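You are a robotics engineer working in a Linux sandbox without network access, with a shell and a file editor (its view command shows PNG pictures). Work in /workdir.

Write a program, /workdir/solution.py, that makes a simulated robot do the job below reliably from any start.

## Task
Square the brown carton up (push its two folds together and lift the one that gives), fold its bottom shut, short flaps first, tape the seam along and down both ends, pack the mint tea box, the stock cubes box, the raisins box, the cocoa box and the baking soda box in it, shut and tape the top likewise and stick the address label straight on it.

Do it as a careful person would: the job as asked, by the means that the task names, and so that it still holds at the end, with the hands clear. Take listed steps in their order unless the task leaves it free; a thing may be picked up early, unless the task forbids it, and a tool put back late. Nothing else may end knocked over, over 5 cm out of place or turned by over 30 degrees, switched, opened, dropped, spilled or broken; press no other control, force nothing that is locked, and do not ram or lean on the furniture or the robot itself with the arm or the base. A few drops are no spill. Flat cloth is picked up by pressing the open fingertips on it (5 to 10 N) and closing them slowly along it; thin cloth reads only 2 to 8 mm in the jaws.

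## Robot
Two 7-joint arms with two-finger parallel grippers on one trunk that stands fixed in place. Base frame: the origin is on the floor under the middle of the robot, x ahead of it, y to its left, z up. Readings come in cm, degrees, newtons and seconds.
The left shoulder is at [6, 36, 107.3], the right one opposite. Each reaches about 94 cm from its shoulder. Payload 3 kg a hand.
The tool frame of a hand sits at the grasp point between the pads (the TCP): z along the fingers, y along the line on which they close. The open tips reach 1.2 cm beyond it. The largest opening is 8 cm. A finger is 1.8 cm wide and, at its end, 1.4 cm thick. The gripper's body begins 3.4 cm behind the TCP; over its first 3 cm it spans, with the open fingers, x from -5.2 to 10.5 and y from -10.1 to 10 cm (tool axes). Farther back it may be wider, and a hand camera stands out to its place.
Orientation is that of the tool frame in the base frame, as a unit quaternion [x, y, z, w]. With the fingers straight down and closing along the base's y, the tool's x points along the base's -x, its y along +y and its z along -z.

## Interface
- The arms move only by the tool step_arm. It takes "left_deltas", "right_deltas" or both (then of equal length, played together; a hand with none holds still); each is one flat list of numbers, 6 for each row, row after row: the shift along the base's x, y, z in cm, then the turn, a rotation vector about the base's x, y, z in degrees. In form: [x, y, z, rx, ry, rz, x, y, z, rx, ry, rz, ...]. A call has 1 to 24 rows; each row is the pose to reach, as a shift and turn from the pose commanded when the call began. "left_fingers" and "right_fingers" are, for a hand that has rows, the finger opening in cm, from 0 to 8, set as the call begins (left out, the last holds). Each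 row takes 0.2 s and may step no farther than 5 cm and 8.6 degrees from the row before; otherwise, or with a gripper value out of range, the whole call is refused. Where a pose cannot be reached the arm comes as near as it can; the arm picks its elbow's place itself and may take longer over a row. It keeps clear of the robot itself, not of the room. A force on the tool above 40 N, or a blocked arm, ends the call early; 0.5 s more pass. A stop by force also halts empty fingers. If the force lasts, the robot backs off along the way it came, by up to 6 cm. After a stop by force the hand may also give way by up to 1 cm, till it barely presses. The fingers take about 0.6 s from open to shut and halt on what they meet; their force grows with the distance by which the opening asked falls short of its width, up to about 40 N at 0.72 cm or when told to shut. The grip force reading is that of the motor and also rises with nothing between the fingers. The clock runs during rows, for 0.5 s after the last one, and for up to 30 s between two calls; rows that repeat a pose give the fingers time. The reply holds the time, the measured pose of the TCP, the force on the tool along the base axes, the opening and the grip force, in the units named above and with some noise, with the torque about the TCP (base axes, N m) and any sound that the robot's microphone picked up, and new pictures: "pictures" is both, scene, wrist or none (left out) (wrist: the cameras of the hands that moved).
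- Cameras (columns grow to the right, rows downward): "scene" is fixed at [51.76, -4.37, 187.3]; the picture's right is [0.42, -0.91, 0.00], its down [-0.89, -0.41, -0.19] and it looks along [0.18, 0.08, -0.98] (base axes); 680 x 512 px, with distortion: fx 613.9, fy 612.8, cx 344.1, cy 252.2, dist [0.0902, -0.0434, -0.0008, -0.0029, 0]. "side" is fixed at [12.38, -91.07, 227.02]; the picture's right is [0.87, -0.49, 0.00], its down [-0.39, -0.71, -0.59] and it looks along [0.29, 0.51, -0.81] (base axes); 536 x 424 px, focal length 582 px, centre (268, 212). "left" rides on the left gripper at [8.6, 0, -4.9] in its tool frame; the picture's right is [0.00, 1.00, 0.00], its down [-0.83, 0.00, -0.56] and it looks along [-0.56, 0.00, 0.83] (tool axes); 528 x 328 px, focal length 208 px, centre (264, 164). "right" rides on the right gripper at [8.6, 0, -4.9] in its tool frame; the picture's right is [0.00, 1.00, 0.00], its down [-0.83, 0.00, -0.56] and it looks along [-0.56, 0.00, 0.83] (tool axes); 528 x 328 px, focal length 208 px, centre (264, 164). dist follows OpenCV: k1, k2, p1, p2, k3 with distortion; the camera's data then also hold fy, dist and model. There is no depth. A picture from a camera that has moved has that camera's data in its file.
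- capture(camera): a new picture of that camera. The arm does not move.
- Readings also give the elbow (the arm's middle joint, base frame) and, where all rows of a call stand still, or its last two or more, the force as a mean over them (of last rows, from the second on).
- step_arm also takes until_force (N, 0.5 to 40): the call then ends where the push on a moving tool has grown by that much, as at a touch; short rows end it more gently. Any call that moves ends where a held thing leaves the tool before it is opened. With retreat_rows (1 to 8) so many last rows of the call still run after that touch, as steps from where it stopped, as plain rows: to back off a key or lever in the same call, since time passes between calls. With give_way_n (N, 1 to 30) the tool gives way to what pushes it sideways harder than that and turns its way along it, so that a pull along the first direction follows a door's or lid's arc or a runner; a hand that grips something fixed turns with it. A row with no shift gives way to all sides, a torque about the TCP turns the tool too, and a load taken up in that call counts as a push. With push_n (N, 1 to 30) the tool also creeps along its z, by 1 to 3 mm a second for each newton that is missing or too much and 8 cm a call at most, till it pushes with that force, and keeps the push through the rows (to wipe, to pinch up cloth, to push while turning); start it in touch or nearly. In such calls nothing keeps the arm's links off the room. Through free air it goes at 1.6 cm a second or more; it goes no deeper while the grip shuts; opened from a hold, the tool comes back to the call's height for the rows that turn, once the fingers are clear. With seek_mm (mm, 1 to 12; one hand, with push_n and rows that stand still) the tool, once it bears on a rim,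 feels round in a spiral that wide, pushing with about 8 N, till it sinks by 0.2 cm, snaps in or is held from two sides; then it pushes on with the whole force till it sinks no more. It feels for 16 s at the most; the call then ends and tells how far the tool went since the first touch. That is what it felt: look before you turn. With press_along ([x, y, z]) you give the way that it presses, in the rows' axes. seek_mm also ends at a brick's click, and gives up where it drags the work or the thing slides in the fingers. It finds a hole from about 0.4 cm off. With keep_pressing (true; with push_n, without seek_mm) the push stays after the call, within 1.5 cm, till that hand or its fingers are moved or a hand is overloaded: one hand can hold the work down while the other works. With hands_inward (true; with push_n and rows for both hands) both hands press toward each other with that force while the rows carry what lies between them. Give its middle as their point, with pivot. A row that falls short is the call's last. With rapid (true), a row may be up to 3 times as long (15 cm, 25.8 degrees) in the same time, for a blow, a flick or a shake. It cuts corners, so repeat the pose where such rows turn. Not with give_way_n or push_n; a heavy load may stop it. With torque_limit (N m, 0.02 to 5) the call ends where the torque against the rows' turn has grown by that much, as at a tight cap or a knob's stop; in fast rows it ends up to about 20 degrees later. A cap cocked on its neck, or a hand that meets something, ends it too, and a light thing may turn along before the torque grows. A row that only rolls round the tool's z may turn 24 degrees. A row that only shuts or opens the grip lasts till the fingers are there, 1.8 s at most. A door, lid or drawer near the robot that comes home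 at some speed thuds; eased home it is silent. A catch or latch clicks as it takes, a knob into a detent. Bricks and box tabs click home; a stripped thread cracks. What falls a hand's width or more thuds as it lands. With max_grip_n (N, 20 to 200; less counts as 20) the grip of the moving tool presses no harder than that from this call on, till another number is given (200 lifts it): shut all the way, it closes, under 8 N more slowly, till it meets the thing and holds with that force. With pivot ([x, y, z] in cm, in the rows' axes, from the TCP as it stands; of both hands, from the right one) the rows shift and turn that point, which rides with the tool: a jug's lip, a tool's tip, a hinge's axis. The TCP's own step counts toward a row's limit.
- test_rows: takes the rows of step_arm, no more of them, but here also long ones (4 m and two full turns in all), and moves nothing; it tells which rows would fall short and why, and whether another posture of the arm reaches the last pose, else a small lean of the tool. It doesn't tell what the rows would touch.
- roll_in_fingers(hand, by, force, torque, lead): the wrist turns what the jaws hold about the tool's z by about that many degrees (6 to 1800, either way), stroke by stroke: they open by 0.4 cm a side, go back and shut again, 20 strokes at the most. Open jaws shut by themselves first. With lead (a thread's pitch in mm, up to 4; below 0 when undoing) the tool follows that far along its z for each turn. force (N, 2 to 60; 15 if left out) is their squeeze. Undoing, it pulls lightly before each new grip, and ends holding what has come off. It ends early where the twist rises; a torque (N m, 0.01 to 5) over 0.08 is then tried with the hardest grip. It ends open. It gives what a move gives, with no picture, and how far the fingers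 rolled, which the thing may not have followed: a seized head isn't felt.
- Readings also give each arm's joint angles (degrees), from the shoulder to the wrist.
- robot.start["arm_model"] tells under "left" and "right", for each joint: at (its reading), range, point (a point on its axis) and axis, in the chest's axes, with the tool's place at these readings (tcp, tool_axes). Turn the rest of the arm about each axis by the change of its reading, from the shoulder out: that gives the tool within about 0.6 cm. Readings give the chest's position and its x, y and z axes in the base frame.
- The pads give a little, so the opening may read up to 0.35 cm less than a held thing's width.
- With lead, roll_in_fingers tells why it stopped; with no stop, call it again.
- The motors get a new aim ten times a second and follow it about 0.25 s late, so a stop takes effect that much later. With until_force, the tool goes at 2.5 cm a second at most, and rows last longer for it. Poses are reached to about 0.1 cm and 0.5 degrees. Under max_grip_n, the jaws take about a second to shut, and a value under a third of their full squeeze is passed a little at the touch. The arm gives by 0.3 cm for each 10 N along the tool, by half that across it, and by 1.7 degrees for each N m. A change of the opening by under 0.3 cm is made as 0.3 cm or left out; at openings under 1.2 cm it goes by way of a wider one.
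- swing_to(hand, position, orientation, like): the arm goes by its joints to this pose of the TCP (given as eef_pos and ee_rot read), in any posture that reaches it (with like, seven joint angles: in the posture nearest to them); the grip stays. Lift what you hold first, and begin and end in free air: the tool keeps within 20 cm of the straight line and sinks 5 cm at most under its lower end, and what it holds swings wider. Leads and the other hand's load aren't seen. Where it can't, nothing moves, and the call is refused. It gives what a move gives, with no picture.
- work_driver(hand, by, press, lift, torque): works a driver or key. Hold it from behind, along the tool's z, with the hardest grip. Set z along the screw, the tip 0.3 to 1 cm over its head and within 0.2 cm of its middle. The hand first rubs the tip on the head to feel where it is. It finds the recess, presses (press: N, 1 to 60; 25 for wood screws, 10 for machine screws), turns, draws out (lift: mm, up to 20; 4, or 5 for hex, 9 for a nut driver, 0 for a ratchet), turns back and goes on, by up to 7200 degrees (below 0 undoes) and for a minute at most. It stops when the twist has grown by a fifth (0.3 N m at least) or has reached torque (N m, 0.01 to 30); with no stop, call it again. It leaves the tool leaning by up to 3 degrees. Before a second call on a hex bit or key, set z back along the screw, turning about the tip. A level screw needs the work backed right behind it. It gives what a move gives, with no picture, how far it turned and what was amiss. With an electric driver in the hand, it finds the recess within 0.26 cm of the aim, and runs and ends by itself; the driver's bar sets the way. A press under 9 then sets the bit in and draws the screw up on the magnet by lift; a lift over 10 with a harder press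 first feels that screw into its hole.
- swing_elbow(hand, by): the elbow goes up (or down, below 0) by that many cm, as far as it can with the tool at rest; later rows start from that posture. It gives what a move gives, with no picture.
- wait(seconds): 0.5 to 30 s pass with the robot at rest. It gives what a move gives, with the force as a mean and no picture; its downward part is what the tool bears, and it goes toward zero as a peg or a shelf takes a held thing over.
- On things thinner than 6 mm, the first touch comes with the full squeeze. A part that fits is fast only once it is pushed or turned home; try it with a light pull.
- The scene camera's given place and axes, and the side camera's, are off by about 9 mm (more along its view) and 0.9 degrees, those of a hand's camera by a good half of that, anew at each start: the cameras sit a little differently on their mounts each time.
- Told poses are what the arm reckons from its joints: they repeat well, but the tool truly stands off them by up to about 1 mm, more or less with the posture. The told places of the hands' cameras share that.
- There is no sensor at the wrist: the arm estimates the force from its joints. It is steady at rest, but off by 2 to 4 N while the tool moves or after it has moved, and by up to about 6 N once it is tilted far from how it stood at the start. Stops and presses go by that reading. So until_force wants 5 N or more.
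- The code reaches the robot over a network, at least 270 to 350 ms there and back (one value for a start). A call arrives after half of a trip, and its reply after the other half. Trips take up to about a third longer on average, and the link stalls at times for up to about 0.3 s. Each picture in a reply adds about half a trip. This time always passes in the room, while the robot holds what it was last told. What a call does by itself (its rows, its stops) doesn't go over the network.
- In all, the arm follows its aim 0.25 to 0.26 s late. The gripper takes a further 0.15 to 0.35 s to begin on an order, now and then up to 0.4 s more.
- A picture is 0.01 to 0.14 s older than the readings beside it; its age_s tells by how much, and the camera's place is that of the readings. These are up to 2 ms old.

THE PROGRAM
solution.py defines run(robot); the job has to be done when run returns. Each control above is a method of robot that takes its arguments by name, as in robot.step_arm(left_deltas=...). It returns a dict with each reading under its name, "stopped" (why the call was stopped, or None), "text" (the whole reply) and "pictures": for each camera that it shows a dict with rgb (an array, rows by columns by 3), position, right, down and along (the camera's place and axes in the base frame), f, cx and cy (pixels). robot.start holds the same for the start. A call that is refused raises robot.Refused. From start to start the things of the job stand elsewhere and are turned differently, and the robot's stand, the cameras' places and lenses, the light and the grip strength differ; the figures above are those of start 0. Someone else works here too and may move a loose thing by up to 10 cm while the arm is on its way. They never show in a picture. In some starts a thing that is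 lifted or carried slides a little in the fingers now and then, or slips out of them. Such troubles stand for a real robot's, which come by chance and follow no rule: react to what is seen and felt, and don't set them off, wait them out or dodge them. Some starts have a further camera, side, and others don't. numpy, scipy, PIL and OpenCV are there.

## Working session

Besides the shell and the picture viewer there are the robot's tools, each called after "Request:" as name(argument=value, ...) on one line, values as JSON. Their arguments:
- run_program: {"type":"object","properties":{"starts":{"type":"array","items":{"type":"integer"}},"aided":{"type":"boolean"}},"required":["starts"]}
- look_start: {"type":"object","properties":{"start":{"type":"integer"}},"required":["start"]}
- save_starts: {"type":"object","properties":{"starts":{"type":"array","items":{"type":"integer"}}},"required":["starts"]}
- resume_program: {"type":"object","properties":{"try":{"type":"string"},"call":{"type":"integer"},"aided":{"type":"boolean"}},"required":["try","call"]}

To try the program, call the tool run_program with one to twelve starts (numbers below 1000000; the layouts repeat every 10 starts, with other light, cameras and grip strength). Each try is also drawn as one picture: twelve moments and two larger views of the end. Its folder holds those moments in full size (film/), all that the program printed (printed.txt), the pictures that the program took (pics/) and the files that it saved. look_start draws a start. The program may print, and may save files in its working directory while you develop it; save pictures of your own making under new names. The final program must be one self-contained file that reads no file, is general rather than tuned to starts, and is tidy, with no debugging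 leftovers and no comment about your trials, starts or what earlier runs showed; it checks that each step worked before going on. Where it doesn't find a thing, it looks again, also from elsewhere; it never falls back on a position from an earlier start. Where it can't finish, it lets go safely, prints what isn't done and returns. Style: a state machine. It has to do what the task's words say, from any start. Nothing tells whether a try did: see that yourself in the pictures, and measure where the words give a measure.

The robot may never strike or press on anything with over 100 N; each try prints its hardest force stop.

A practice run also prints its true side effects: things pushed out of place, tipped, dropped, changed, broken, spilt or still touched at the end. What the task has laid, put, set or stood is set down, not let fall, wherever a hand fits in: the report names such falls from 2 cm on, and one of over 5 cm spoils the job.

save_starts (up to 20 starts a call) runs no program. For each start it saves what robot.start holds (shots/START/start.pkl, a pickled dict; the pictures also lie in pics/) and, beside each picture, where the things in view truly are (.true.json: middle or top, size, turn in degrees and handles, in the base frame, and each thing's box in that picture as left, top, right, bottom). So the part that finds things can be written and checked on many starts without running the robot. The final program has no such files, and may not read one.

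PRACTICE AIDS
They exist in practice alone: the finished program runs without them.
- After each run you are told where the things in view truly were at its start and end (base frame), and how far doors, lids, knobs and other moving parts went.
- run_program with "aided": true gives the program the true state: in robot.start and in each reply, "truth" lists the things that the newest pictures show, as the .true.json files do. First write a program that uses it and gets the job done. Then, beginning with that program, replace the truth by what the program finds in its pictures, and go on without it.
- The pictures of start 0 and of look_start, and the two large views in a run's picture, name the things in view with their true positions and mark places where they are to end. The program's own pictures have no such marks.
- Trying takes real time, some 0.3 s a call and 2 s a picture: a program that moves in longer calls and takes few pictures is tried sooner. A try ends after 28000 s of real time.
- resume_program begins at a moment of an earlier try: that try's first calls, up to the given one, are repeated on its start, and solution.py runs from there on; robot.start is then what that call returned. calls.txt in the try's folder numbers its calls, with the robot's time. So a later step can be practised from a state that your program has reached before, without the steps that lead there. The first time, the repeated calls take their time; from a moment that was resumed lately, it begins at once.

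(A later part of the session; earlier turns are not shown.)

```bash
cd /workdir; cat src/e_job.py | sed -n 420,900p
```

```text
        for reaches in ((20, 20, 14, 14, 9, 9, 6), (4, 3, 3)):
            for hand in HANDS:
                centre_on_fingers([view for view in views if view.lens is self.lenses[hand]])
            self.carton.numbers, support = fit(self.carton.shape, self.carton.numbers, self.carton.spread, views, self.lenses, reaches)
        expect(support > SURE, "the views of the flat carton do not agree")
        for thing in self.things()[1:]:
            self.look_for(thing, views[:1], ["left" if thing in self.boxes else "right"], radius=27)
        self.edge = front_edge(views[0], self.things())
        self.left_limit = max(box.numbers[1] for box in self.boxes)
        aside = max(self.gun.numbers[1] + 22, -1)
        self.spot = np.array([max(63 - aside / 2, self.edge + 9.5), aside, SEAM])
        return self.make_room

    def make_room(self):
        """Moves the boxes aside that stand in the carton's way, or that the open carton would hide."""
        for _ in range(2 * len(self.boxes)):
            work = apply(level(*self.spot, TABLE), block((-16, 20), (-13, 14), (0, 20)))
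            keep_out = self.opening_room(self.opening_place()) + [work]
            hidden = self.opened_carton().solids()
            in_the_way = [box for box in self.boxes if clearance(box.solids(), keep_out) < 1 or not any(self.usable_grasps(box, False, hidden))]
            if not in_the_way:
                return self.slide_flat
            self.move_aside(max(in_the_way, key=lambda box: any(self.usable_grasps(box, False, self.obstacles(box)))), keep_out)
        raise Trouble("boxes are still in the way")

    def slide_flat(self):
        """Slides the flat carton to where both hands get at its folds."""
        place = self.opening_place()
        if np.array_equal(place, self.carton.numbers[:3]):
            return self.square_up

        def stance(numbers, height):
            return goals_of(self.flat_frame(numbers), {hand: pose((-2, 11.5 * side, height + 2.2 - 0.1 * side), axes(-Z, side * Y))
                                                       for hand, side in SIDES.items()})

        self.approach_carton(lambda: stance(self.carton.numbers, 8), opening=0)
        start = self.carton.numbers[:3]
        self.arms.move(stance(start, 1.4), step=2)
        self.arms.move(stance(start, 0), step=0.5, hold=2)
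        self.arms.move(ways_of(np.eye(4), [stance(start + share * (place - start), 0) for share in (0.25, 0.5, 0.75, 1)]), step=1, degrees=2)
        self.arms.shift(HANDS, Z * 6)
        self.carton.numbers[:3] = place
        self.look_at_carton(corner=0.1, flaps=(0.1,) * 4)
        return self.make_room

    def square_up(self):
        """Pushes the folds together, lifts the left one, bends the carton past square and lays it on a long wall."""
        self.approach_carton(lambda: goals_of(shifted(self.flat_frame(), Z * 8), on_folds(2, 0, -1.2)), opening={"left": 4, "right": 0})
        frame = self.flat_frame()

        def opened(corner):
            return on_folds(corner, max(13, level_slope(corner)), squeeze=np.interp(corner, [15, 40], [0.6, 0.1]),
                            slide=np.interp(corner, [40, 125], [0, -11]), sink=np.interp(corner, [20, 50], [0, 0.8]),
                            lean=(np.interp(corner, [50, 125], [0, 38]), np.interp(corner, [50, 125], [0, 18])))

        def laid(share):
            corner = 102 - 4 * share
            hands = on_folds(corner, level_slope(corner) * (1 - share) + 0.5 * share, 0.2, -11, 0.8 * (1 - share), (38, 18 - 10 * share))
            return {"left": shifted(hands["left"], Z * max(2.3 - hands["left"][2, 3], 0)), "right": shifted(hands["right"], -Z * 0.8 * share)}

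        gently = dict(step=1.2, degrees=4)
        self.arms.move(goals_of(shifted(frame, Z * 1.2), on_folds(2, 0, -1.2)), step=2.5)
        self.arms.move(goals_of(shifted(frame, Z * 0.1), on_folds(2, 0, -1.2)), step=0.3)
        self.arms.move(goals_of(frame, on_folds(2, 0, 0.6)), hold=2, **gently)
        self.arms.move(ways_of(frame, [on_folds(2 + slope, slope, 0.6) for slope in (0.5, 1, 2, 3, 5, 7, 9, 11, 13)]), **gently)
        self.arms.move(ways_of(frame, [opened(corner) for corner in range(18, 133, 3)]), **gently)
        self.arms.wait(12)
        self.arms.move(ways_of(frame, [opened(132) | on_folds(corner, level_slope(corner), 0.2, -11, 0.8, (38, 18)) for corner in range(126, 101, -6)]
                               + [laid(share) for share in np.linspace(0, 1, 12)[1:]]), hold=2, **gently)
        self.arms.shift(["right"], frame[:3, :3] @ [0, -4, 1], step=1.5)
        self.arms.shift(["left"], frame[:3, :3] @ [0, 2, 4], step=1.5)
        self.carton.numbers[:4] = *apply(frame, [0, -3.5, 0])[:2], self.carton.numbers[2], 90
        self.look_at_carton(corner=12)
        expect(abs(self.carton.numbers[3] - 90) < 15, "the carton is not square")
        return self.stand_up

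    def stand_up(self):
        """Takes the lying carton by a flap and stands it on its place, bottom up."""
        def grasp():
            x, y, _ = WIDE / 2 * np.array([cos(self.carton.numbers[3]), sin(self.carton.numbers[3]), 0])
            return pose((x, y + CARD / 2, 10.3), axes(-Z, X))

        self.park("left")
        self.approach_carton(lambda: {"right": self.carton.pose() @ shifted(grasp(), Z * 6)}, opening=3.5)
        lying, held = self.carton.pose(), grasp()
        self.arms.move({"right": lying @ held}, step=2)
        self.take("right", self.carton, CARD, 3.5)

        def at(x, y, height, pitch, yaw):
            return pose((x, y, height), turn(Z, yaw) @ turn(Y, pitch) @ LYING) @ held

        x, y, _ = self.spot
        near = min(x, 62)
        self.arms.shift(["right"], Z * 6, step=1.5)
        self.arms.move({"right": [at(near, y, 89, 0, 0), at(near, y, 90.5, 30, 0), at(near, y, 90.5, 60, 0), at(near, y, 89, 90, 0)]}, step=2, degrees=6)
        self.arms.move({"right": [at(near + share * (x - near), y, 88.5, 90, share * (SEAM - 90)) for share in (0.25, 0.5, 0.75, 1)]}, degrees=6)
        self.arms.move({"right": at(x, y, BOTTOM_UP - 0.05, 90, SEAM - 90)}, step=0.5, hold=2)
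        self.let_go("right")
        self.arms.shift(["right"], Z * 6)
        self.carton = Carton([*self.spot, self.carton.numbers[3], 0, 0, 0, 0], BOTTOM_UP)
        self.look_at_carton(corner=6)
        self.done("square the carton up")
        return self.fold_short_flaps

    def fold_short_flaps(self):
        """Bends both short flaps well past level and holds them there, so that they stay about level."""
        def stance(angle, back=0.0):
            hands = {}
            for hand, flap in (("right", 1), ("left", 3)):
                point, normal = flap_contact(flap, angle, np.interp(angle, [-10, 0, 45, 90, 135], [6.8, 6.2, 5.0, 3.8, 3.9]))
                leans = (leaning(flap, lean, turn(Z, 12) @ Y * SIDES[hand]) for lean in range(15, -41, -5))
                hands[hand] = self.arms.first_reached(hand, (
                    self.carton.pose() @ tip_on(R, point + back * normal, normal, 8, np.sign(R[:, 1] @ inward_of(flap))) for R in leans))
            return hands

        def hover():
            return {hand: shifted(T, Z * 5) for hand, T in stance(first, 2).items()}

        first = min(self.carton.numbers[5], self.carton.numbers[7], 0)
        self.approach_carton(hover, opening=8)
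        self.arms.move(stance(first, 2), step=2.5)
        self.arms.move(ways_of(np.eye(4), [stance(angle) for angle in [*np.arange(first, 152, 10), 156, 163]]), step=1.5, degrees=5)
        self.arms.wait(8)
        bent = all(gap(self.arms.at(hand), self.arms.aim[hand])[0] < 1 for hand in HANDS)
        self.carton.numbers[[5, 7]] = 95
        self.arms.move(ways_of(np.eye(4), [stance(angle) for angle in range(150, 79, -10)] + [hover()]), step=2, degrees=5)
        expect(bent, "a short flap is not bent far enough")
        self.look_at_carton()
        return self.fold_long_flaps

    def fold_long_flaps(self):
        """Folds both long flaps shut and holds them there, so that they stay more than half shut."""
        def stance(angle, back=0.0):
            hands = {}
            for hand, flap in (("right", 0), ("left", 2)):
                point, normal = flap_contact(flap, angle, 4.5)
                hands[hand] = self.carton.pose() @ tip_on(leaning(flap, 35, -inward_of(flap)), point + back * normal, normal, 6)
            return hands

        first = min(self.carton.numbers[4], self.carton.numbers[6], 0)
        self.approach_carton(lambda: {hand: shifted(T, Z * 7) for hand, T in stance(first, 3).items()}, opening=6)
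        self.arms.move(stance(first, 3), step=2.5)
        self.arms.move(ways_of(np.eye(4), [stance(angle) for angle in np.linspace(first, 70, 8)]), step=0.5, until_force=14)
        self.arms.move(ways_of(np.eye(4), [stance(angle) for angle in (80, 90, 95)]), step=1.5, hold=2)
        self.arms.wait(5)
        self.arms.move({hand: shifted(self.arms.aim[hand], self.carton.pose()[:3, :3] @ [0, 5 * side, 9]) for hand, side in SIDES.items()}, step=2)
        self.carton.numbers[[4, 6]] = 52
        self.look_at_carton(flaps=(15, 0.1, 15, 0.1))
        expect(min(self.carton.numbers[[4, 6]]) > 40, "the long flaps stand too far open")
        self.done("fold its top shut" if self.carton.height == UPRIGHT else "fold its bottom shut")
        return self.take_gun

    def take_gun(self):
        """Takes the tape gun deep in the fingers, after sliding it out from beside the label's feeder if need be."""
        self.bring_carton_back()
        self.park()
        self.look_at_gun()
        if self.gun_home is None:
            self.gun_home = self.gun.numbers.copy()
        for _ in range(2):
            free = self.free_place(self.gun.numbers)
            if not np.array_equal(free, self.gun.numbers):
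                self.slide_gun(free)
                self.look_at_gun()
        self.grip_gun(GUN_GRASP)
        self.arms.shift(["right"], Z * 2.5, step=1)
        return self.tape

    def tape(self):
        """Rolls the tape up the far end, along the seam and down the near end while the left hand holds the carton."""
        def gun(*place):
            return self.carton.pose() @ gun_at(*place) @ held.grasp

        def roll(*places, **options):
            self.arms.move({"right": [gun(*place) for place in places]}, **options)

        def feel(*place):
            """Moves the roller toward a place until it meets the carton; returns where it is then."""
            expect(self.arms.touch("right", gun(*place), step=0.1, force=6), "the roller does not meet the carton")
            return apply(np.linalg.inv(self.carton.pose()) @ self.arms.aim["right"] @ np.linalg.inv(held.grasp), ROLLER)

        def holding(place, height, aside=0):
            R, x, y = place
            return self.carton.pose() @ tip_on(R, np.array([x, y + aside, TOP + height]), Z, 4)

        held = self.held["right"]
        near, beside, middle = (turn(Y, -15) @ DOWN, -9, 0), (turn(X, -45) @ axes(-Z, Y), 6, 5), (turn(X, -35) @ axes(-Z, Y), 4, 0)
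        low, sideways = TABLE + 3 + ROLLER_RADIUS - self.carton.height - TOP, self.carton.pose()[:3, 1]
        self.travel({"right": shifted(gun(END + 4, low, 0), -18 * sideways)}, step=3, degrees=6, like=TAPING_POSTURE)
        self.arms.lift_elbow("right")
        expect(self.carton_in_place(), "the carton has been moved")
        roll((END + 4, low, 0), step=3)
        self.travel({"left": holding(near, 7)}, opening=4)
        self.arms.move({"left": holding(near, -0.5)}, step=1, hold=2)
        expect(self.follow_gun(), "the gun has slid in the fingers")

        self.arms.sounds.clear()
        roll((END + 4, -TAIL, 0), step=2)
        roll((END + 1.75, -TAIL, 0), step=1, hold=2)
        roll((END + 0.2, -TAIL, 0), step=0.3, hold=2)
        roll((END + 0.2, 0, 0), step=0.6, hold=2)
        roll((END + 0.6, 1, 3), (END + 0.2, 2.0, 6), (END - 1, 2.2, 8), step=0.6, degrees=3, hold=2)

        held.grasp = shifted(held.grasp, X * (TOP + ROLLER_RADIUS - feel(END - 1, -0.5, 8)[2]))
        top = ROLLER_RADIUS - PRESS
        roll((END - 1, top, 8), (END - 7, top, 8), step=0.6, hold=2)
        self.arms.move({"left": [holding(near, 4), holding(near, 4, 18), holding(beside, 5, 12), holding(beside, 2)]})
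        self.arms.lift_elbow("left")
        self.arms.move({"left": holding(beside, -0.8)}, step=0.7, hold=2)
        roll((END - 12, top, 0), (0.3 - END, top, 0), step=0.8, degrees=2, hold=2)
        roll((-END - 0.8, 1.6, 15), (-END - 2, 0.9, 40), (-END - 2.3, -0.9, 80), step=3, degrees=6)

        self.arms.move({"left": [holding(beside, 1.5), holding(middle, 1.5), holding(middle, 0.4), holding(middle, -0.7)]}, step=1.5, hold=1)
        roll((-END - 0.45, -0.9, 80), (0.1 - END, -TAIL, 80), step=0.4, hold=1)
        roll((-END - 0.1, -TAIL, 58), (-END - 0.2, -TAIL, 35), step=3, degrees=6)
        roll((-END - (3 if "snap" in self.arms.sounds else 11), -TAIL, 35), step=2)
        self.arms.move({"left": [holding(middle, 5), holding(middle, 8, 22)],
                        "right": [self.arms.aim["right"], shifted(self.arms.aim["right"], -20 * sideways)]}, step=3.5)
        self.carton.numbers[4:] = 90
        return self.return_gun

    def return_gun(self):
        """Lays the gun back where it was found."""
        self.gun.numbers = self.free_place(self.gun_home)
        self.set_down("right", self.gun.pose() @ self.held["right"].grasp)
        if not np.array_equal(self.gun.numbers, self.gun_home):
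            self.slide_gun(self.gun_home)
        self.gun_home = None
        return self.check_tape

    def check_tape(self):
        """Looks at the seam and at both ends, and has them taped again where tape is missing."""
        views = self.look_at_carton(flaps=(15, 0.1, 15, 0.1))
        expect(min(self.carton.numbers[[4, 6]]) > 72, "the long flaps are not shut")
        self.carton.numbers[4:] = 90
        for hand, other, flap in (("left", "right", 3), ("right", "left", 1)):
            out = -inward_of(flap)
            poses = (self.carton.pose() @ pose(Z * (TOP + 8) + out * (END + 1), leaning(flap, lean, out)) for lean in range(0, -41, -5))
            self.park(other)
            self.travel({hand: self.arms.first_reached(hand, poses)}, opening=8)
            views.append(self.view(hand))
        expect(not bare_places(self.carton, views), "tape is missing")
        self.done("tape its top" if self.carton.height == UPRIGHT else "tape its bottom")
        return self.take_label if self.carton.height == UPRIGHT else self.turn_over

    def turn_over(self):
        """Holds the carton between both hands, lifts it and rolls it over its ends."""
        self.bring_carton_back()
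        self.take_carton()
        frame = self.flat_frame()
        lifts = [(0, 2), (20, 5), *[(turned, 7.5) for turned in range(45, 136, 15)], (150, 7), (165, 5), (180, 2)]
        self.arms.move(ways_of(frame, [on_long_walls(turned, 0.4, lift) for turned, lift in lifts]), step=2, degrees=5, hold=2)
        self.arms.move(goals_of(frame, on_long_walls(180, 0.4, 0)), step=0.5, hold=2)
        self.arms.move(goals_of(frame, on_long_walls(180, -4, 0.1)), step=1.5)
        self.carton = Carton([*self.carton.numbers[:3], 180 - self.carton.numbers[3], 0, 0, 0, 0], UPRIGHT)
        self.look_at_carton()
        return self.spread_flaps

    def spread_flaps(self):
        """Bends the top flaps outward, so that the hand fits in with a box."""
        def stance(flaps, angle, back=0.0):
            hands = {}
            for hand, flap in zip(("right", "left"), flaps):
                point, normal = flap_contact(flap, angle, 5.3, face=-1)
                aside = turn(X, -12 * (flap == 3))
                leans = (aside @ leaning(flap, lean, -X if flap % 2 else -inward_of(flap)) for lean in range(20, -41, -5))
                hands[hand] = self.arms.first_reached(hand, (self.carton.pose() @ tip_on(R, point + back * normal, normal) for R in leans))
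            return hands

        for flaps, last in (((0, 2), -80), ((1, 3), -42)):
            first = max(*self.carton.numbers[4:][list(flaps)], 0)
            self.approach_carton(lambda: {hand: shifted(T, Z * 6) for hand, T in stance(flaps, first, 2).items()}, opening=0)
            self.arms.move(stance(flaps, first, 2), step=2)
            self.arms.move(ways_of(np.eye(4), [stance(flaps, angle) for angle in np.linspace(first, last, 8)]), step=1.5, degrees=5)
            self.arms.wait(4)
            self.arms.move(ways_of(np.eye(4), [stance(flaps, 0.7 * last), stance(flaps, 0.45 * last, 1)]), step=1.5, degrees=5)
            self.carton.numbers[4:][list(flaps)] = 0.58 * last
        self.look_at_carton(flaps=(12,) * 4)
        expect(np.all(self.carton.numbers[4:] < (-30, -6, -30, -6)), "the flaps do not stay open")
        self.park("right")
        return self.pack

    def pack(self):
        """Puts the next box on one of two stacks in the carton's middle, where the short flaps pass them."""
        box = self.boxes[0]
        grasp, opening = next(self.usable_grasps(box, True, self.obstacles(box)), (None, None))
        if grasp is None:
            self.move_aside(box, [])
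            return self.pack
        if not self.pick(box, grasp, opening):
            return self.pack
        side = STACKS[box.name]
        below = sum(other.size[2] for other in self.packed if STACKS[other.name] == side)
        place = self.carton.pose() @ level(0, 3.3 * side, 0 if grasp[1, 0] * side > 0 else 180, CARD - TOP + below + box.size[2] / 2)
        self.set_down("left", place @ grasp)
        self.packed.append(self.boxes.pop(0))
        if self.boxes:
            return self.pack
        self.done("pack the boxes")
        self.look_at_carton()
        return self.fold_short_flaps

    def take_label(self):
        """Pinches the end of the label that stands out from its feeder and peels it off."""
        self.park()
        for _ in range(3):
            before = self.label.pose()
            self.travel({"right": before @ on_label(-2, 6)}, opening=3)
            self.look_for(self.label, [self.view("right")], ["right"])
            if gap(before, self.label.pose())[0] < 1.5:
                break
        T = self.label.pose()
        self.arms.move({"right": [T @ on_label(-2, 3), T @ on_label(-1.5, 1.2), T @ on_label(1.6, 0.1)]}, step=1)
        self.arms.grip("right", 0)
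        self.arms.move({"right": [T @ on_label(1.6, 1.5), T @ on_label(1.6, 5)]}, step=0.5)
        self.arms.move({"right": T @ on_label(-2, 14)}, step=1)
        return self.lay_label

    def lay_label(self):
        """Sets the label's far end on the carton, rolls the rest down and lets go."""
        self.approach_carton(lambda: {"right": self.carton.pose() @ LABEL_PLACE @ on_label(1.8, 12)})
        place = self.carton.pose() @ LABEL_PLACE
        self.arms.move({"right": [place @ on_label(*at) for at in ((4.5, 8), (4.3, 6.5), (3.2, 5), (2.6, 3.5), (2.2, 2.2))]}, step=0.5, hold=2)
        self.arms.grip("right", 2)
        self.arms.move({"right": place @ on_label(-3, 2.8)}, step=0.5)
        self.arms.move({"right": place @ on_label(-8, 8)}, step=2)
        return self.press_label

    def press_label(self):
        """Finds the label on the carton and presses it on from end to end."""
        views = self.look_at_carton(flaps=(0.1,) * 4)
        place = self.carton.pose() @ LABEL_PLACE
        label = Label([*place[:2, 3], yaw_of(place)], place[2, 3])
        expect(locate(label, views, 8, []), "the label is not on the carton")

        def touch(x, height):
            return label.pose() @ pose((x, 0, TIP + height), DOWN)

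        self.travel({"right": touch(5, 2)}, opening=3)
        for x in np.linspace(5, -5, 7):
            self.arms.move({"right": [touch(x, 1), touch(x, 0.2), touch(x, -0.5)]}, step=0.8, hold=3)
            self.arms.move({"right": touch(x, 1)}, step=0.8)
        expect(abs(wrap(label.numbers[2] - yaw_of(place))) < 8, "the label is not straight")
        self.done("stick the label on")
        return None

    # The machine

    def done(self, step):
        self.steps = [other for other in self.steps if other != step]

    def clear_hands(self):
        """Puts back what the hands hold and takes them away from the work."""
        self.arms.aim = {hand: self.arms.at(hand) for hand in HANDS}
        for hand in HANDS:
            if hand not in self.held and self.held:
                self.park(hand)
        for hand, held in list(self.held.items()):
            if self.holds(hand):
                self.set_down(hand, held.thing.pose() @ held.grasp)
            else:
                self.let_go(hand)
        self.park()

    def state_after_trouble(self, state):
        """Looks at how the carton stands now and returns the state to go on with."""
        if state in (self.survey, self.make_room, self.pack):
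            return state
        self.look_at_carton(corner=12, flaps=(20,) * 4)
        if not self.carton.height:
            return self.stand_up if abs(self.carton.numbers[3] - 90) < 15 else self.make_room
        if state in (self.fold_long_flaps, self.take_gun, self.tape, self.return_gun, self.check_tape):
            shut = self.carton.numbers[[4, 6]]
            return self.take_gun if min(shut) > 40 else self.fold_long_flaps if max(shut) > 20 else self.fold_short_flaps
        return state

    def run(self, state=None):
        state, troubles, visits = state or self.survey, collections.Counter(), collections.Counter()
        try:
            while state:
                visits[state.__name__] += 1
                expect(visits[state.__name__] < VISITS, f"{state.__name__} does not come to an end")
                try:
                    state = state()
                except Trouble as trouble:
                    print(f"{state.__name__}: {trouble}")
                    troubles[state.__name__] += 1
                    self.clear_hands()
                    expect(troubles[state.__name__] < TRIES, "too many tries")
                    state = self.state_after_trouble(state)
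            self.clear_hands()
        except Trouble as trouble:
            print(f"Giving up: {trouble}")
        print(f"Not done: {'; '.join(self.steps)}" if self.steps else "The carton is packed, taped and labelled.")


def run(robot):
    Job(robot).run()
```

```bash
cd /workdir; cat src/a_head.py src/b_shapes.py src/c_arms.py
```

```text
"""Makes up a carton, packs it, tapes it and labels it with a two-armed robot.

Lengths are in cm, angles in degrees and forces in N; poses are 4 x 4 matrices in the base frame.
The file holds, in this order: geometry, the shapes of the things, the arms, vision, and the job as a state machine.
"""
import collections
import dataclasses
import itertools
import re

import cv2
import numpy as np
from scipy.optimize import nnls
from scipy.spatial.transform import Rotation

# ---------------------------------------------------------------------------------------------------------- geometry

X, Y, Z = np.eye(3)


def unit(v):
    return np.asarray(v, float) / np.linalg.norm(v)


def turn(axis, degrees):
    return cv2.Rodrigues(unit(axis) * np.radians(degrees))[0]


def rotvec(R):
    return np.degrees(Rotation.from_matrix(R).as_rotvec())


def axes(z, x):
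    """The rotation with this z axis and with its x axis as near to x as can be."""
    z = unit(z)
    x = unit(x - np.dot(x, z) * z)
    return np.column_stack([x, np.cross(z, x), z])


def pose(p=(0, 0, 0), R=np.eye(3)):
    T = np.eye(4)
    T[:3, :3], T[:3, 3] = R, p
    return T


def level(x, y, yaw, z):
    return pose((x, y, z), turn(Z, yaw))


def yaw_of(T):
    return np.degrees(np.arctan2(T[1, 0], T[0, 0]))


def apply(T, points):
    return np.asarray(points, float) @ T[:3, :3].T + T[:3, 3]


def shifted(T, by):
    return pose(T[:3, 3] + by, T[:3, :3])


def gap(A, B):
    """The distance and the angle between two poses."""
    return np.linalg.norm(B[:3, 3] - A[:3, 3]), np.linalg.norm(rotvec(B[:3, :3] @ A[:3, :3].T))


def blend(A, B, share):
    swing = cv2.Rodrigues(np.radians(share * rotvec(B[:3, :3] @ A[:3, :3].T)))[0]
    return pose(A[:3, 3] + share * (B[:3, 3] - A[:3, 3]), swing @ A[:3, :3])


def sin(degrees):
    return np.sin(np.radians(degrees))


def cos(degrees):
    return np.cos(np.radians(degrees))


def wrap(angle, period=360):
    return (angle + period / 2) % period - period / 2


def block(xs, ys, zs):
    return np.array(list(itertools.product(xs, ys, zs)), float)


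def distance(a, b):
    """The distance between two convex solids, each given by its corners; 0 where they overlap."""
    middle, weight = a.mean(axis=0), 300.0
    sums = weight * np.repeat(np.eye(2), [len(a), len(b)], axis=1)
    return nnls(np.vstack([np.vstack([a - middle, middle - b]).T, sums]), [0, 0, 0, weight, weight], maxiter=2000)[1]


def clearance(solids, others):
    return min((distance(a, b) for a in solids for b in others), default=np.inf)


DOWN = axes(-Z, -X)

# ------------------------------------------------------------------------------------------------------------ shapes
# A shape is a list of convex parts, each given by its corners and its tint.

TABLE = 74.0
LONG, WIDE, HIGH, FLAP, CARD = 22.0, 15.0, 10.1, 7.6, 0.35
LONG_HINGE, SHORT_HINGE = HIGH / 2, HIGH / 2 - 0.3
TOP = LONG_HINGE + CARD / 2
BOTTOM_UP, UPRIGHT = TABLE + LONG_HINGE + FLAP, TABLE + TOP
BOXES = {"mint tea": (7.0, 5.5, 4.0), "stock cubes": (7.2, 4.8, 2.6), "raisins": (6.8, 4.6, 3.2),
         "cocoa": (7.0, 5.0, 4.0), "baking soda": (6.6, 4.6, 3.0)}
HUES = {"mint tea": 134, "stock cubes": 49, "raisins": -77, "cocoa": 17, "baking soda": -138,
        "card": 35, "roll": 28, "handle": 139}
GUN_HEIGHT, ROLL, ROLL_RADIUS = 76.9, np.array([13.0, 2.6, 0]), 5.45
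ROLLER, ROLLER_RADIUS = np.array([23.5, -3.3, 0]), 1.25
LABEL_HEIGHT, LABEL_LONG, LABEL_WIDE = 81.5, 11.4, 7.6
LYING = axes(-X, -Y)
TIP, FINGER = 1.25, 1.45


class Thing:
    """Something on the table. Its numbers begin with x, y and yaw; turns are the yaws to try when it is searched for."""
    turns = range(-45, 46, 5)

    def __init__(self, name, numbers, height):
        self.name, self.numbers, self.height = name, np.array(numbers, float), height
        self.spread = np.array([2.0, 2.0, 8.0])

    def pose(self, numbers=None):
        return level(*(self.numbers if numbers is None else numbers)[:3], self.height)

    def shape(self, numbers=None):
        numbers = self.numbers if numbers is None else numbers
        return placed(self.pose(numbers), self.parts(numbers))

    def solids(self, numbers=None):
        return solids_of(self.shape(numbers))


class Carton(Thing):
    """x runs along the seam and z through the tube. After the yaw come the angle at a corner and those of the four
    flaps at the z end: long, short, long, short from -y on. Without a height it lies on a long wall."""

    def __init__(self, numbers, height=None):
        super().__init__("carton", numbers, height)
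        self.spread = np.array([3.0, 3.0, 5.0, 0.1, 0.1, 0.1, 0.1, 0.1])

    def pose(self, numbers=None):
        x, y, yaw, corner = (self.numbers if numbers is None else numbers)[:4]
        if self.height:
            return level(x, y, yaw, self.height)
        return pose((x, y, TABLE + CARD + WIDE / 2 * sin(corner)), turn(Z, yaw) @ LYING)

    def parts(self, numbers):
        side = WIDE * np.array([cos(numbers[3]), sin(numbers[3]), 0])
        corners = np.array([0 * X, LONG * X, LONG * X + side, side]) - (LONG * X + side) / 2
        parts = []
        for k, (length, hinge) in enumerate(2 * [(LONG, LONG_HINGE), (WIDE, SHORT_HINGE)]):
            along = unit(corners[(k + 1) % 4] - corners[k])
            inward = np.cross(Z, along)
            middle = corners[k] + along * length / 2 - inward * CARD / 2
            parts.append(middle + centred(length, CARD, 2 * hinge) @ [along, inward, Z])
            for up, angle in ((Z, numbers[4 + k]), (-Z, 90 if self.height == UPRIGHT else 0)):
                frame = [along, inward * cos(angle) - up * sin(angle), up * cos(angle) + inward * sin(angle)]
                parts.append(middle + up * hinge + (centred(length - 0.6, CARD, FLAP) + Z * FLAP / 2) @ frame)
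        return [(part, "card") for part in parts]


class Box(Thing):
    turns = range(0, 180, 12)

    def __init__(self, name, numbers):
        self.size = np.array(BOXES[name])
        super().__init__(name, numbers, TABLE + self.size[2] / 2)

    def parts(self, _):
        return [(centred(*self.size), self.name)]


class Gun(Thing):
    """The tape gun round the middle of its handle, x toward the roller."""

    def __init__(self, numbers):
        super().__init__("tape gun", numbers, GUN_HEIGHT)

    def parts(self, _=None):
        rim = [ROLL + ROLL_RADIUS * np.array([cos(a), sin(a), 0]) + z * Z for a in range(0, 360, 12) for z in (-2.4, 2.4)]
        handle = np.vstack([block((-5.3, 6.9), (-1.1, 1.1), (-1, 1)), block((-5.3, 6.9), (-0.45, 0.45), (-1.6, 1.6)),
                            block((-5.9,), (-0.45, 0.45), (-1, 1))])
        return [(np.array(rim), "roll"), (handle, "handle")]

    def solids(self, numbers=None):
        head = block((17, 24.8), (-4.6, 2), (-2.9, 2.9))
        return super().solids(numbers) + [apply(self.pose(numbers), head)]


class Label(Thing):
    """The label on its feeder, x along it and away from the end that stands out."""

    def __init__(self, numbers, height=LABEL_HEIGHT):
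        super().__init__("label", numbers, height)

    def parts(self, _=None):
        return [(block((-LABEL_LONG / 2, LABEL_LONG / 2), (-LABEL_WIDE / 2, LABEL_WIDE / 2), (0,)), "white")]

    def solids(self, numbers=None):
        return [apply(self.pose(numbers), block((-3.3, 8.5), (-6, 6), (-7.5, 0)))]


def placed(T, shape):
    return [(apply(T, corners), tint) for corners, tint in shape]


def centred(*size):
    return block(*[(-side / 2, side / 2) for side in size])


def hand_solids(opening):
    """The fingers, the body, the block on its back, the camera and the wrist, in the tool frame."""
    fingers = [np.vstack([block((-0.95, 0.95), (s * opening / 2, s * (opening / 2 + FINGER)), (TIP,)),
                          block((-1.1, 1.1), (s * opening / 2, s * (opening / 2 + 2.7)), (-3.4,))]) for s in (-1, 1)]
    body = np.vstack([block((-2.0, 2.0), (-10.2, 10.2), (-3.4,)), block((-3.0, 3.0), (-10.2, 10.2), (-11.0,))])
    return fingers + [body, block((-5.2, -2.6), (-1.7, 1.7), (-4.5, -8.3)),
                      block((7.9, 10.7), (-1.5, 1.5), (-4.8, -8.2)), block((-5, 5), (-5, 5), (-12, -26))]


def solids_of(shape):
    return [corners for corners, _ in shape]


def hand_at(opening, *poses):
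    """The room that a hand takes up at a pose, or on a straight way through several."""
    return [np.vstack([apply(T, solid) for T in poses]) for solid in hand_solids(opening)]


def tip_on(R, point, normal, opening=0.0, finger=0):
    """The pose at which the fingertips, or the one on this side of the tool's y, touch a plane at a point."""
    facing = np.clip(5 * R.T @ normal, -1, 1)
    middle, half = (finger * (opening + FINGER) / 2, FINGER / 2) if finger else (0, opening / 2 + FINGER)
    return pose(point - R @ [-0.95 * facing[0], middle - half * facing[1], TIP], R)


# -------------------------------------------------------------------------------------------------------------- arms

HANDS = ("left", "right")
SIDES = {"left": 1, "right": -1}
CAMERA = pose([8.6, 0, -4.9], axes([-0.5636, 0, 0.826], Y))
POSTURES = [[0, 15, 0, 110, 0, 35, roll] for roll in (-45, 60, -150)]


class Trouble(Exception):
    """A step did not work out."""


def expect(condition, complaint):
    if not condition:
        raise Trouble(complaint)


def view_pose(target, azimuth, elevation, away):
    """The hand's pose from which its camera looks at the target."""
    out = turn(Z, azimuth) @ turn(Y, -elevation) @ X
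    return pose(target + away * out, axes(-out, np.cross(out, Z))) @ np.linalg.inv(CAMERA)


class Kinematics:
    """One arm's forward and inverse kinematics, from the robot's own description."""

    def __init__(self, model, chest):
        self.zero = np.radians(model["at"])
        self.low, self.high = (np.radians(model["range"]) + np.radians([3, -3])).T
        self.rolls = np.array(model["range"][6]) + (8, -8)
        self.low[[3, 6]], self.high[[1, 6]] = (np.radians(36), -np.inf), (np.radians(88), np.inf)
        self.points = apply(chest, model["point"])
        self.axes = np.array([unit(chest[:3, :3] @ axis) for axis in model["axis"]])
        self.tool = chest @ pose(model["tcp"], axes(model["tool_axes"][2], np.array(model["tool_axes"][0])))

    def chain(self, q):
        R, p = np.eye(3), np.zeros(3)
        points, directions = np.empty((7, 3)), np.empty((7, 3))
        for k in range(7):
            points[k], directions[k] = R @ self.points[k] + p, R @ self.axes[k]
            R = R @ cv2.Rodrigues(self.axes[k] * (q[k] - self.zero[k]))[0]
            p = points[k] - R @ self.points[k]
        return pose(p, R) @ self.tool, points, directions

    def solve(self, T, seed):
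        """Joint angles near the seed that reach T, or None."""
        q = np.radians(seed)
        for _ in range(40):
            q = np.clip(q, self.low, self.high)
            now, points, directions = self.chain(q)
            error = np.r_[(T[:3, 3] - now[:3, 3]) / 30, cv2.Rodrigues(T[:3, :3] @ now[:3, :3].T)[0][:, 0]]
            if np.linalg.norm(error) < 2e-3:
                return np.degrees(q) if self.rolls[0] < np.degrees(q[6]) < self.rolls[1] else None
            J = np.vstack([np.cross(directions, now[:3, 3] - points).T / 30, directions.T])
            for _ in range(2):
                step = J.T @ np.linalg.solve(J @ J.T + 1e-3 * np.eye(6), error)
                J[:, ((q <= self.low) & (step < 0)) | ((q >= self.high) & (step > 0))] = 0
            q = q + step * min(1, 0.4 / max(np.abs(step).max(), 1e-9))
        return None

    def follow(self, way, q):
        """The joint angles after a way through these poses, or None."""
        for T in way:
            before, q = q, self.solve(T, q)
            if q is None or np.abs(q - before).max() > 70:
                return None
        return q

    def posture(self, T):
        return next((q for q in (self.solve(T, seed) for seed in POSTURES) if q is not None), None)


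class Arms:
    """Moves both arms by absolute poses and keeps their last readings."""

    def __init__(self, robot):
        self.robot, self.reply = robot, robot.start
        chest = pose(self.reply["chest position"], np.array(self.reply["chest axes"]).T)
        self.kinematics = {hand: Kinematics(self.reply["arm_model"][hand], chest) for hand in HANDS}
        self.aim = {hand: self.at(hand) for hand in HANDS}
        self.load = {hand: [] for hand in HANDS}
        self.sounds = []

    def read(self, hand, what):
        return np.array(self.reply[f"{hand}_{what}"], float)

    def at(self, hand):
        return pose(self.read(hand, "eef_pos"), Rotation.from_quat(self.read(hand, "ee_rot")).as_matrix())

    def reaches(self, hand, *poses):
        return all(self.kinematics[hand].posture(T) is not None for T in poses)

    def first_reached(self, hand, poses):
        """The first of the poses that the hand reaches with room to spare."""
        T = next((T for T in poses if self.reaches(hand, T, shifted(T, HOVER * Z + X))), None)
        expect(T is not None, f"the {hand} arm does not reach that far")
        return T

    def solids(self, forearms):
        solids = []
        for hand in HANDS:
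            solids += hand_at(float(self.read(hand, "opening")), self.at(hand))
            if forearms:
                joint = block((-7, 7), (-7, 7), (-5, 5))
                solids.append(np.vstack([joint + self.read(hand, "elbow"), joint + apply(self.at(hand), -22 * Z)]))
        return solids

    def call(self, control, **arguments):
        """Runs a control and returns why it ended early, if it did."""
        try:
            self.reply = getattr(self.robot, control)(**arguments)
        except self.robot.Refused as refusal:
            return f"refused: {refusal}"
        self.sounds += re.findall(r"\w+", " ".join(re.findall(r"heard:(.*)", self.reply["text"])))
        return self.reply["stopped"] or ("out of reach" if "out of reach" in self.reply["text"] else None)

    def wait(self, seconds):
        self.call("wait", seconds=seconds)

    def lift_elbow(self, hand):
        self.move({hand: self.aim[hand]})
        if self.call("swing_elbow", hand=hand, by=25):
            self.aim[hand] = self.at(hand)

    def rows(self, ways, step, degrees):
        """The hands' ways cut into short steps, each hand reaching its n-th pose when the other does."""
        ways = {hand: [self.aim[hand], *np.reshape(way, (-1, 4, 4))] for hand, way in ways.items()}
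        rows = []
        for k in range(max(map(len, ways.values())) - 1):
            legs = {hand: (way[min(k, len(way) - 1)], way[min(k + 1, len(way) - 1)]) for hand, way in ways.items()}
            count = int(np.ceil(max(np.max(np.divide(gap(*leg), (step, degrees))) for leg in legs.values()) - 1e-3))
            rows += [{hand: blend(*leg, (n + 1) / count) for hand, leg in legs.items()} for n in range(count)]
        return rows or [{hand: way[-1] for hand, way in ways.items()}]

    def apart(self, ways):
        """Whether the hands and their loads keep clear of each other on these ways."""
        return all(clearance(*(self.room(hand, row.get(hand, self.aim[hand])) for hand in HANDS)) > 1
                   for row in self.rows(ways, step=5, degrees=15))

    def clears(self, hand, way, obstacles):
        """Whether the hand and its load keep clear of the obstacles from the first pose of this way to the last."""
        return all(clearance(self.room(hand, blend(A, B, share)), obstacles) > 1.2
                   for A, B in zip(way, way[1:]) for share in (0, 1 / 3, 2 / 3, 1))

    def room(self, hand, T):
        return [apply(T, solid) for solid in hand_solids(float(self.read(hand, "opening"))) + self.load[hand]]

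    def attempt(self, ways, step=4.5, degrees=8.0, hold=0, opening=None, **options):
        """Takes the hands through their poses and holds the last; returns why that ended early, if it did."""
        rows = self.rows(ways, step, degrees)
        rows += rows[-1:] * hold
        for first in range(0, len(rows), 24):
            part = rows[first:first + 24]
            for hand, aim in ((hand, self.aim[hand]) for hand in ways):
                options[f"{hand}_deltas"] = [float(number) for row in part for number in (
                    *(row[hand][:3, 3] - aim[:3, 3]), *rotvec(row[hand][:3, :3] @ aim[:3, :3].T))]
                if opening is not None:
                    options[f"{hand}_fingers"] = float(opening[hand] if isinstance(opening, dict) else opening)
            stop = self.call("step_arm", **options)
            self.aim.update({hand: self.at(hand) for hand in HANDS} if stop else part[-1])
            if stop:
                return stop
        return None

    def move(self, ways, **options):
        stop = self.attempt(ways, **options)
        expect(not stop, f"a move ended early: {stop}")

    def touch(self, hand, goal, step, force):
        """Goes straight toward the goal until the push on the hand grows by this force; returns whether it did."""
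        start = self.aim[hand]
        stop = self.attempt({hand: goal}, step=step, until_force=force)
        expect(not stop or "as was asked" in stop, f"a move ended early: {stop}")
        if stop:
            way, gone = (T[:3, 3] - start[:3, 3] for T in (goal, self.at(hand)))
            self.aim[hand] = blend(start, goal, gone @ way / (way @ way))
        return bool(stop)

    def shift(self, hands, by, **options):
        self.move({hand: shifted(self.aim[hand], by) for hand in hands}, **options)

    def grip(self, hand, opening):
        """Sets the fingers and returns the opening at which they end."""
        self.move({hand: self.aim[hand]}, opening=opening, hold=3)
        return float(self.read(hand, "opening"))

    def raised(self, hand, T, floor):
        lowest = np.vstack(self.room(hand, T))[:, 2].min()
        return shifted(T, Z * max(floor - lowest, 0))

    def route(self, hand, goal, floor, like):
        """A way to the goal that stays above the floor's height and that the arm can follow, or None."""
        start = self.aim[hand]
        tilt = np.cross(start[:3, 2], goal[:3, 2]) + 1e-9 * X
        lean = np.degrees(np.arctan2(np.linalg.norm(tilt), start[:3, 2] @ goal[:3, 2]))
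        roll = rotvec((turn(tilt, lean) @ start[:3, :3]).T @ goal[:3, :3])[2]
        for by in (roll, roll - 360 * np.sign(roll)):
            shares = np.linspace(0, 1, 2 + int(max(np.hypot(by, lean) / 23, gap(start, goal)[0] / 13)))
            way = [self.raised(hand, pose(blend(start, goal, s)[:3, 3], turn(tilt, s * lean) @ start[:3, :3] @ turn(Z, s * by)), floor)
                   for s in shares] + [goal]
            end = self.kinematics[hand].follow(way, self.read(hand, "joint angles"))
            if end is not None and (like is None or np.abs(end - like)[4:].max() < 100):
                return way
        return None

    def travel(self, goals, floor, opening=None, like=None, **options):
        """Takes hands up over the floor's height, across and down to their goals: together, or else one at a time."""
        like = {hand: None for hand in goals} | (like or {})
        for hand in HANDS:
            if np.max(np.divide(gap(self.aim[hand], self.at(hand)), (0.35, 2))) > 1:
                self.aim[hand] = self.at(hand)
        ways = {hand: self.route(hand, goal, floor, like[hand]) for hand, goal in goals.items()}
        if all(ways.values()) and self.apart(ways) and self.follow(ways, opening=opening, **options):
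            return
        up = {hand: self.raised(hand, self.aim[hand], floor) for hand in HANDS}
        self.follow({hand: [T, shifted(T, SIDES[hand] * Y * max(32 - SIDES[hand] * T[1, 3], 0))] for hand, T in up.items()}, **options)
        for hand, goal in goals.items():
            way = self.route(hand, goal, floor, like[hand])
            if not (way and self.follow({hand: way}, opening=opening, **options)):
                self.follow({hand: self.raised(hand, self.aim[hand], floor + 5)}, opening=opening, **options)
                self.swing(hand, self.raised(hand, shifted(goal, SIDES[hand] * Y * 8), floor + 5), like[hand])
                self.move({hand: [self.raised(hand, goal, floor), goal]}, **options)

    def follow(self, ways, **options):
        """Whether the hands got through their ways; only the arms' own limits may keep them from it."""
        stop = self.attempt(ways, **options)
        expect(not stop or re.search("reach|near", stop), f"a move ended early: {stop}")
        return not stop

    def swing(self, hand, goal, like):
        like = self.kinematics[hand].posture(goal) if like is None else like
        expect(like is not None, f"the {hand} arm does not reach that far")
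        stop = self.call("swing_to", hand=hand, position=goal[:3, 3].tolist(), like=[float(angle) for angle in like],
                         orientation=Rotation.from_matrix(goal[:3, :3]).as_quat().tolist())
        self.aim[hand] = self.at(hand) if stop else goal
        expect(not stop, f"a swing ended early: {stop}")
```

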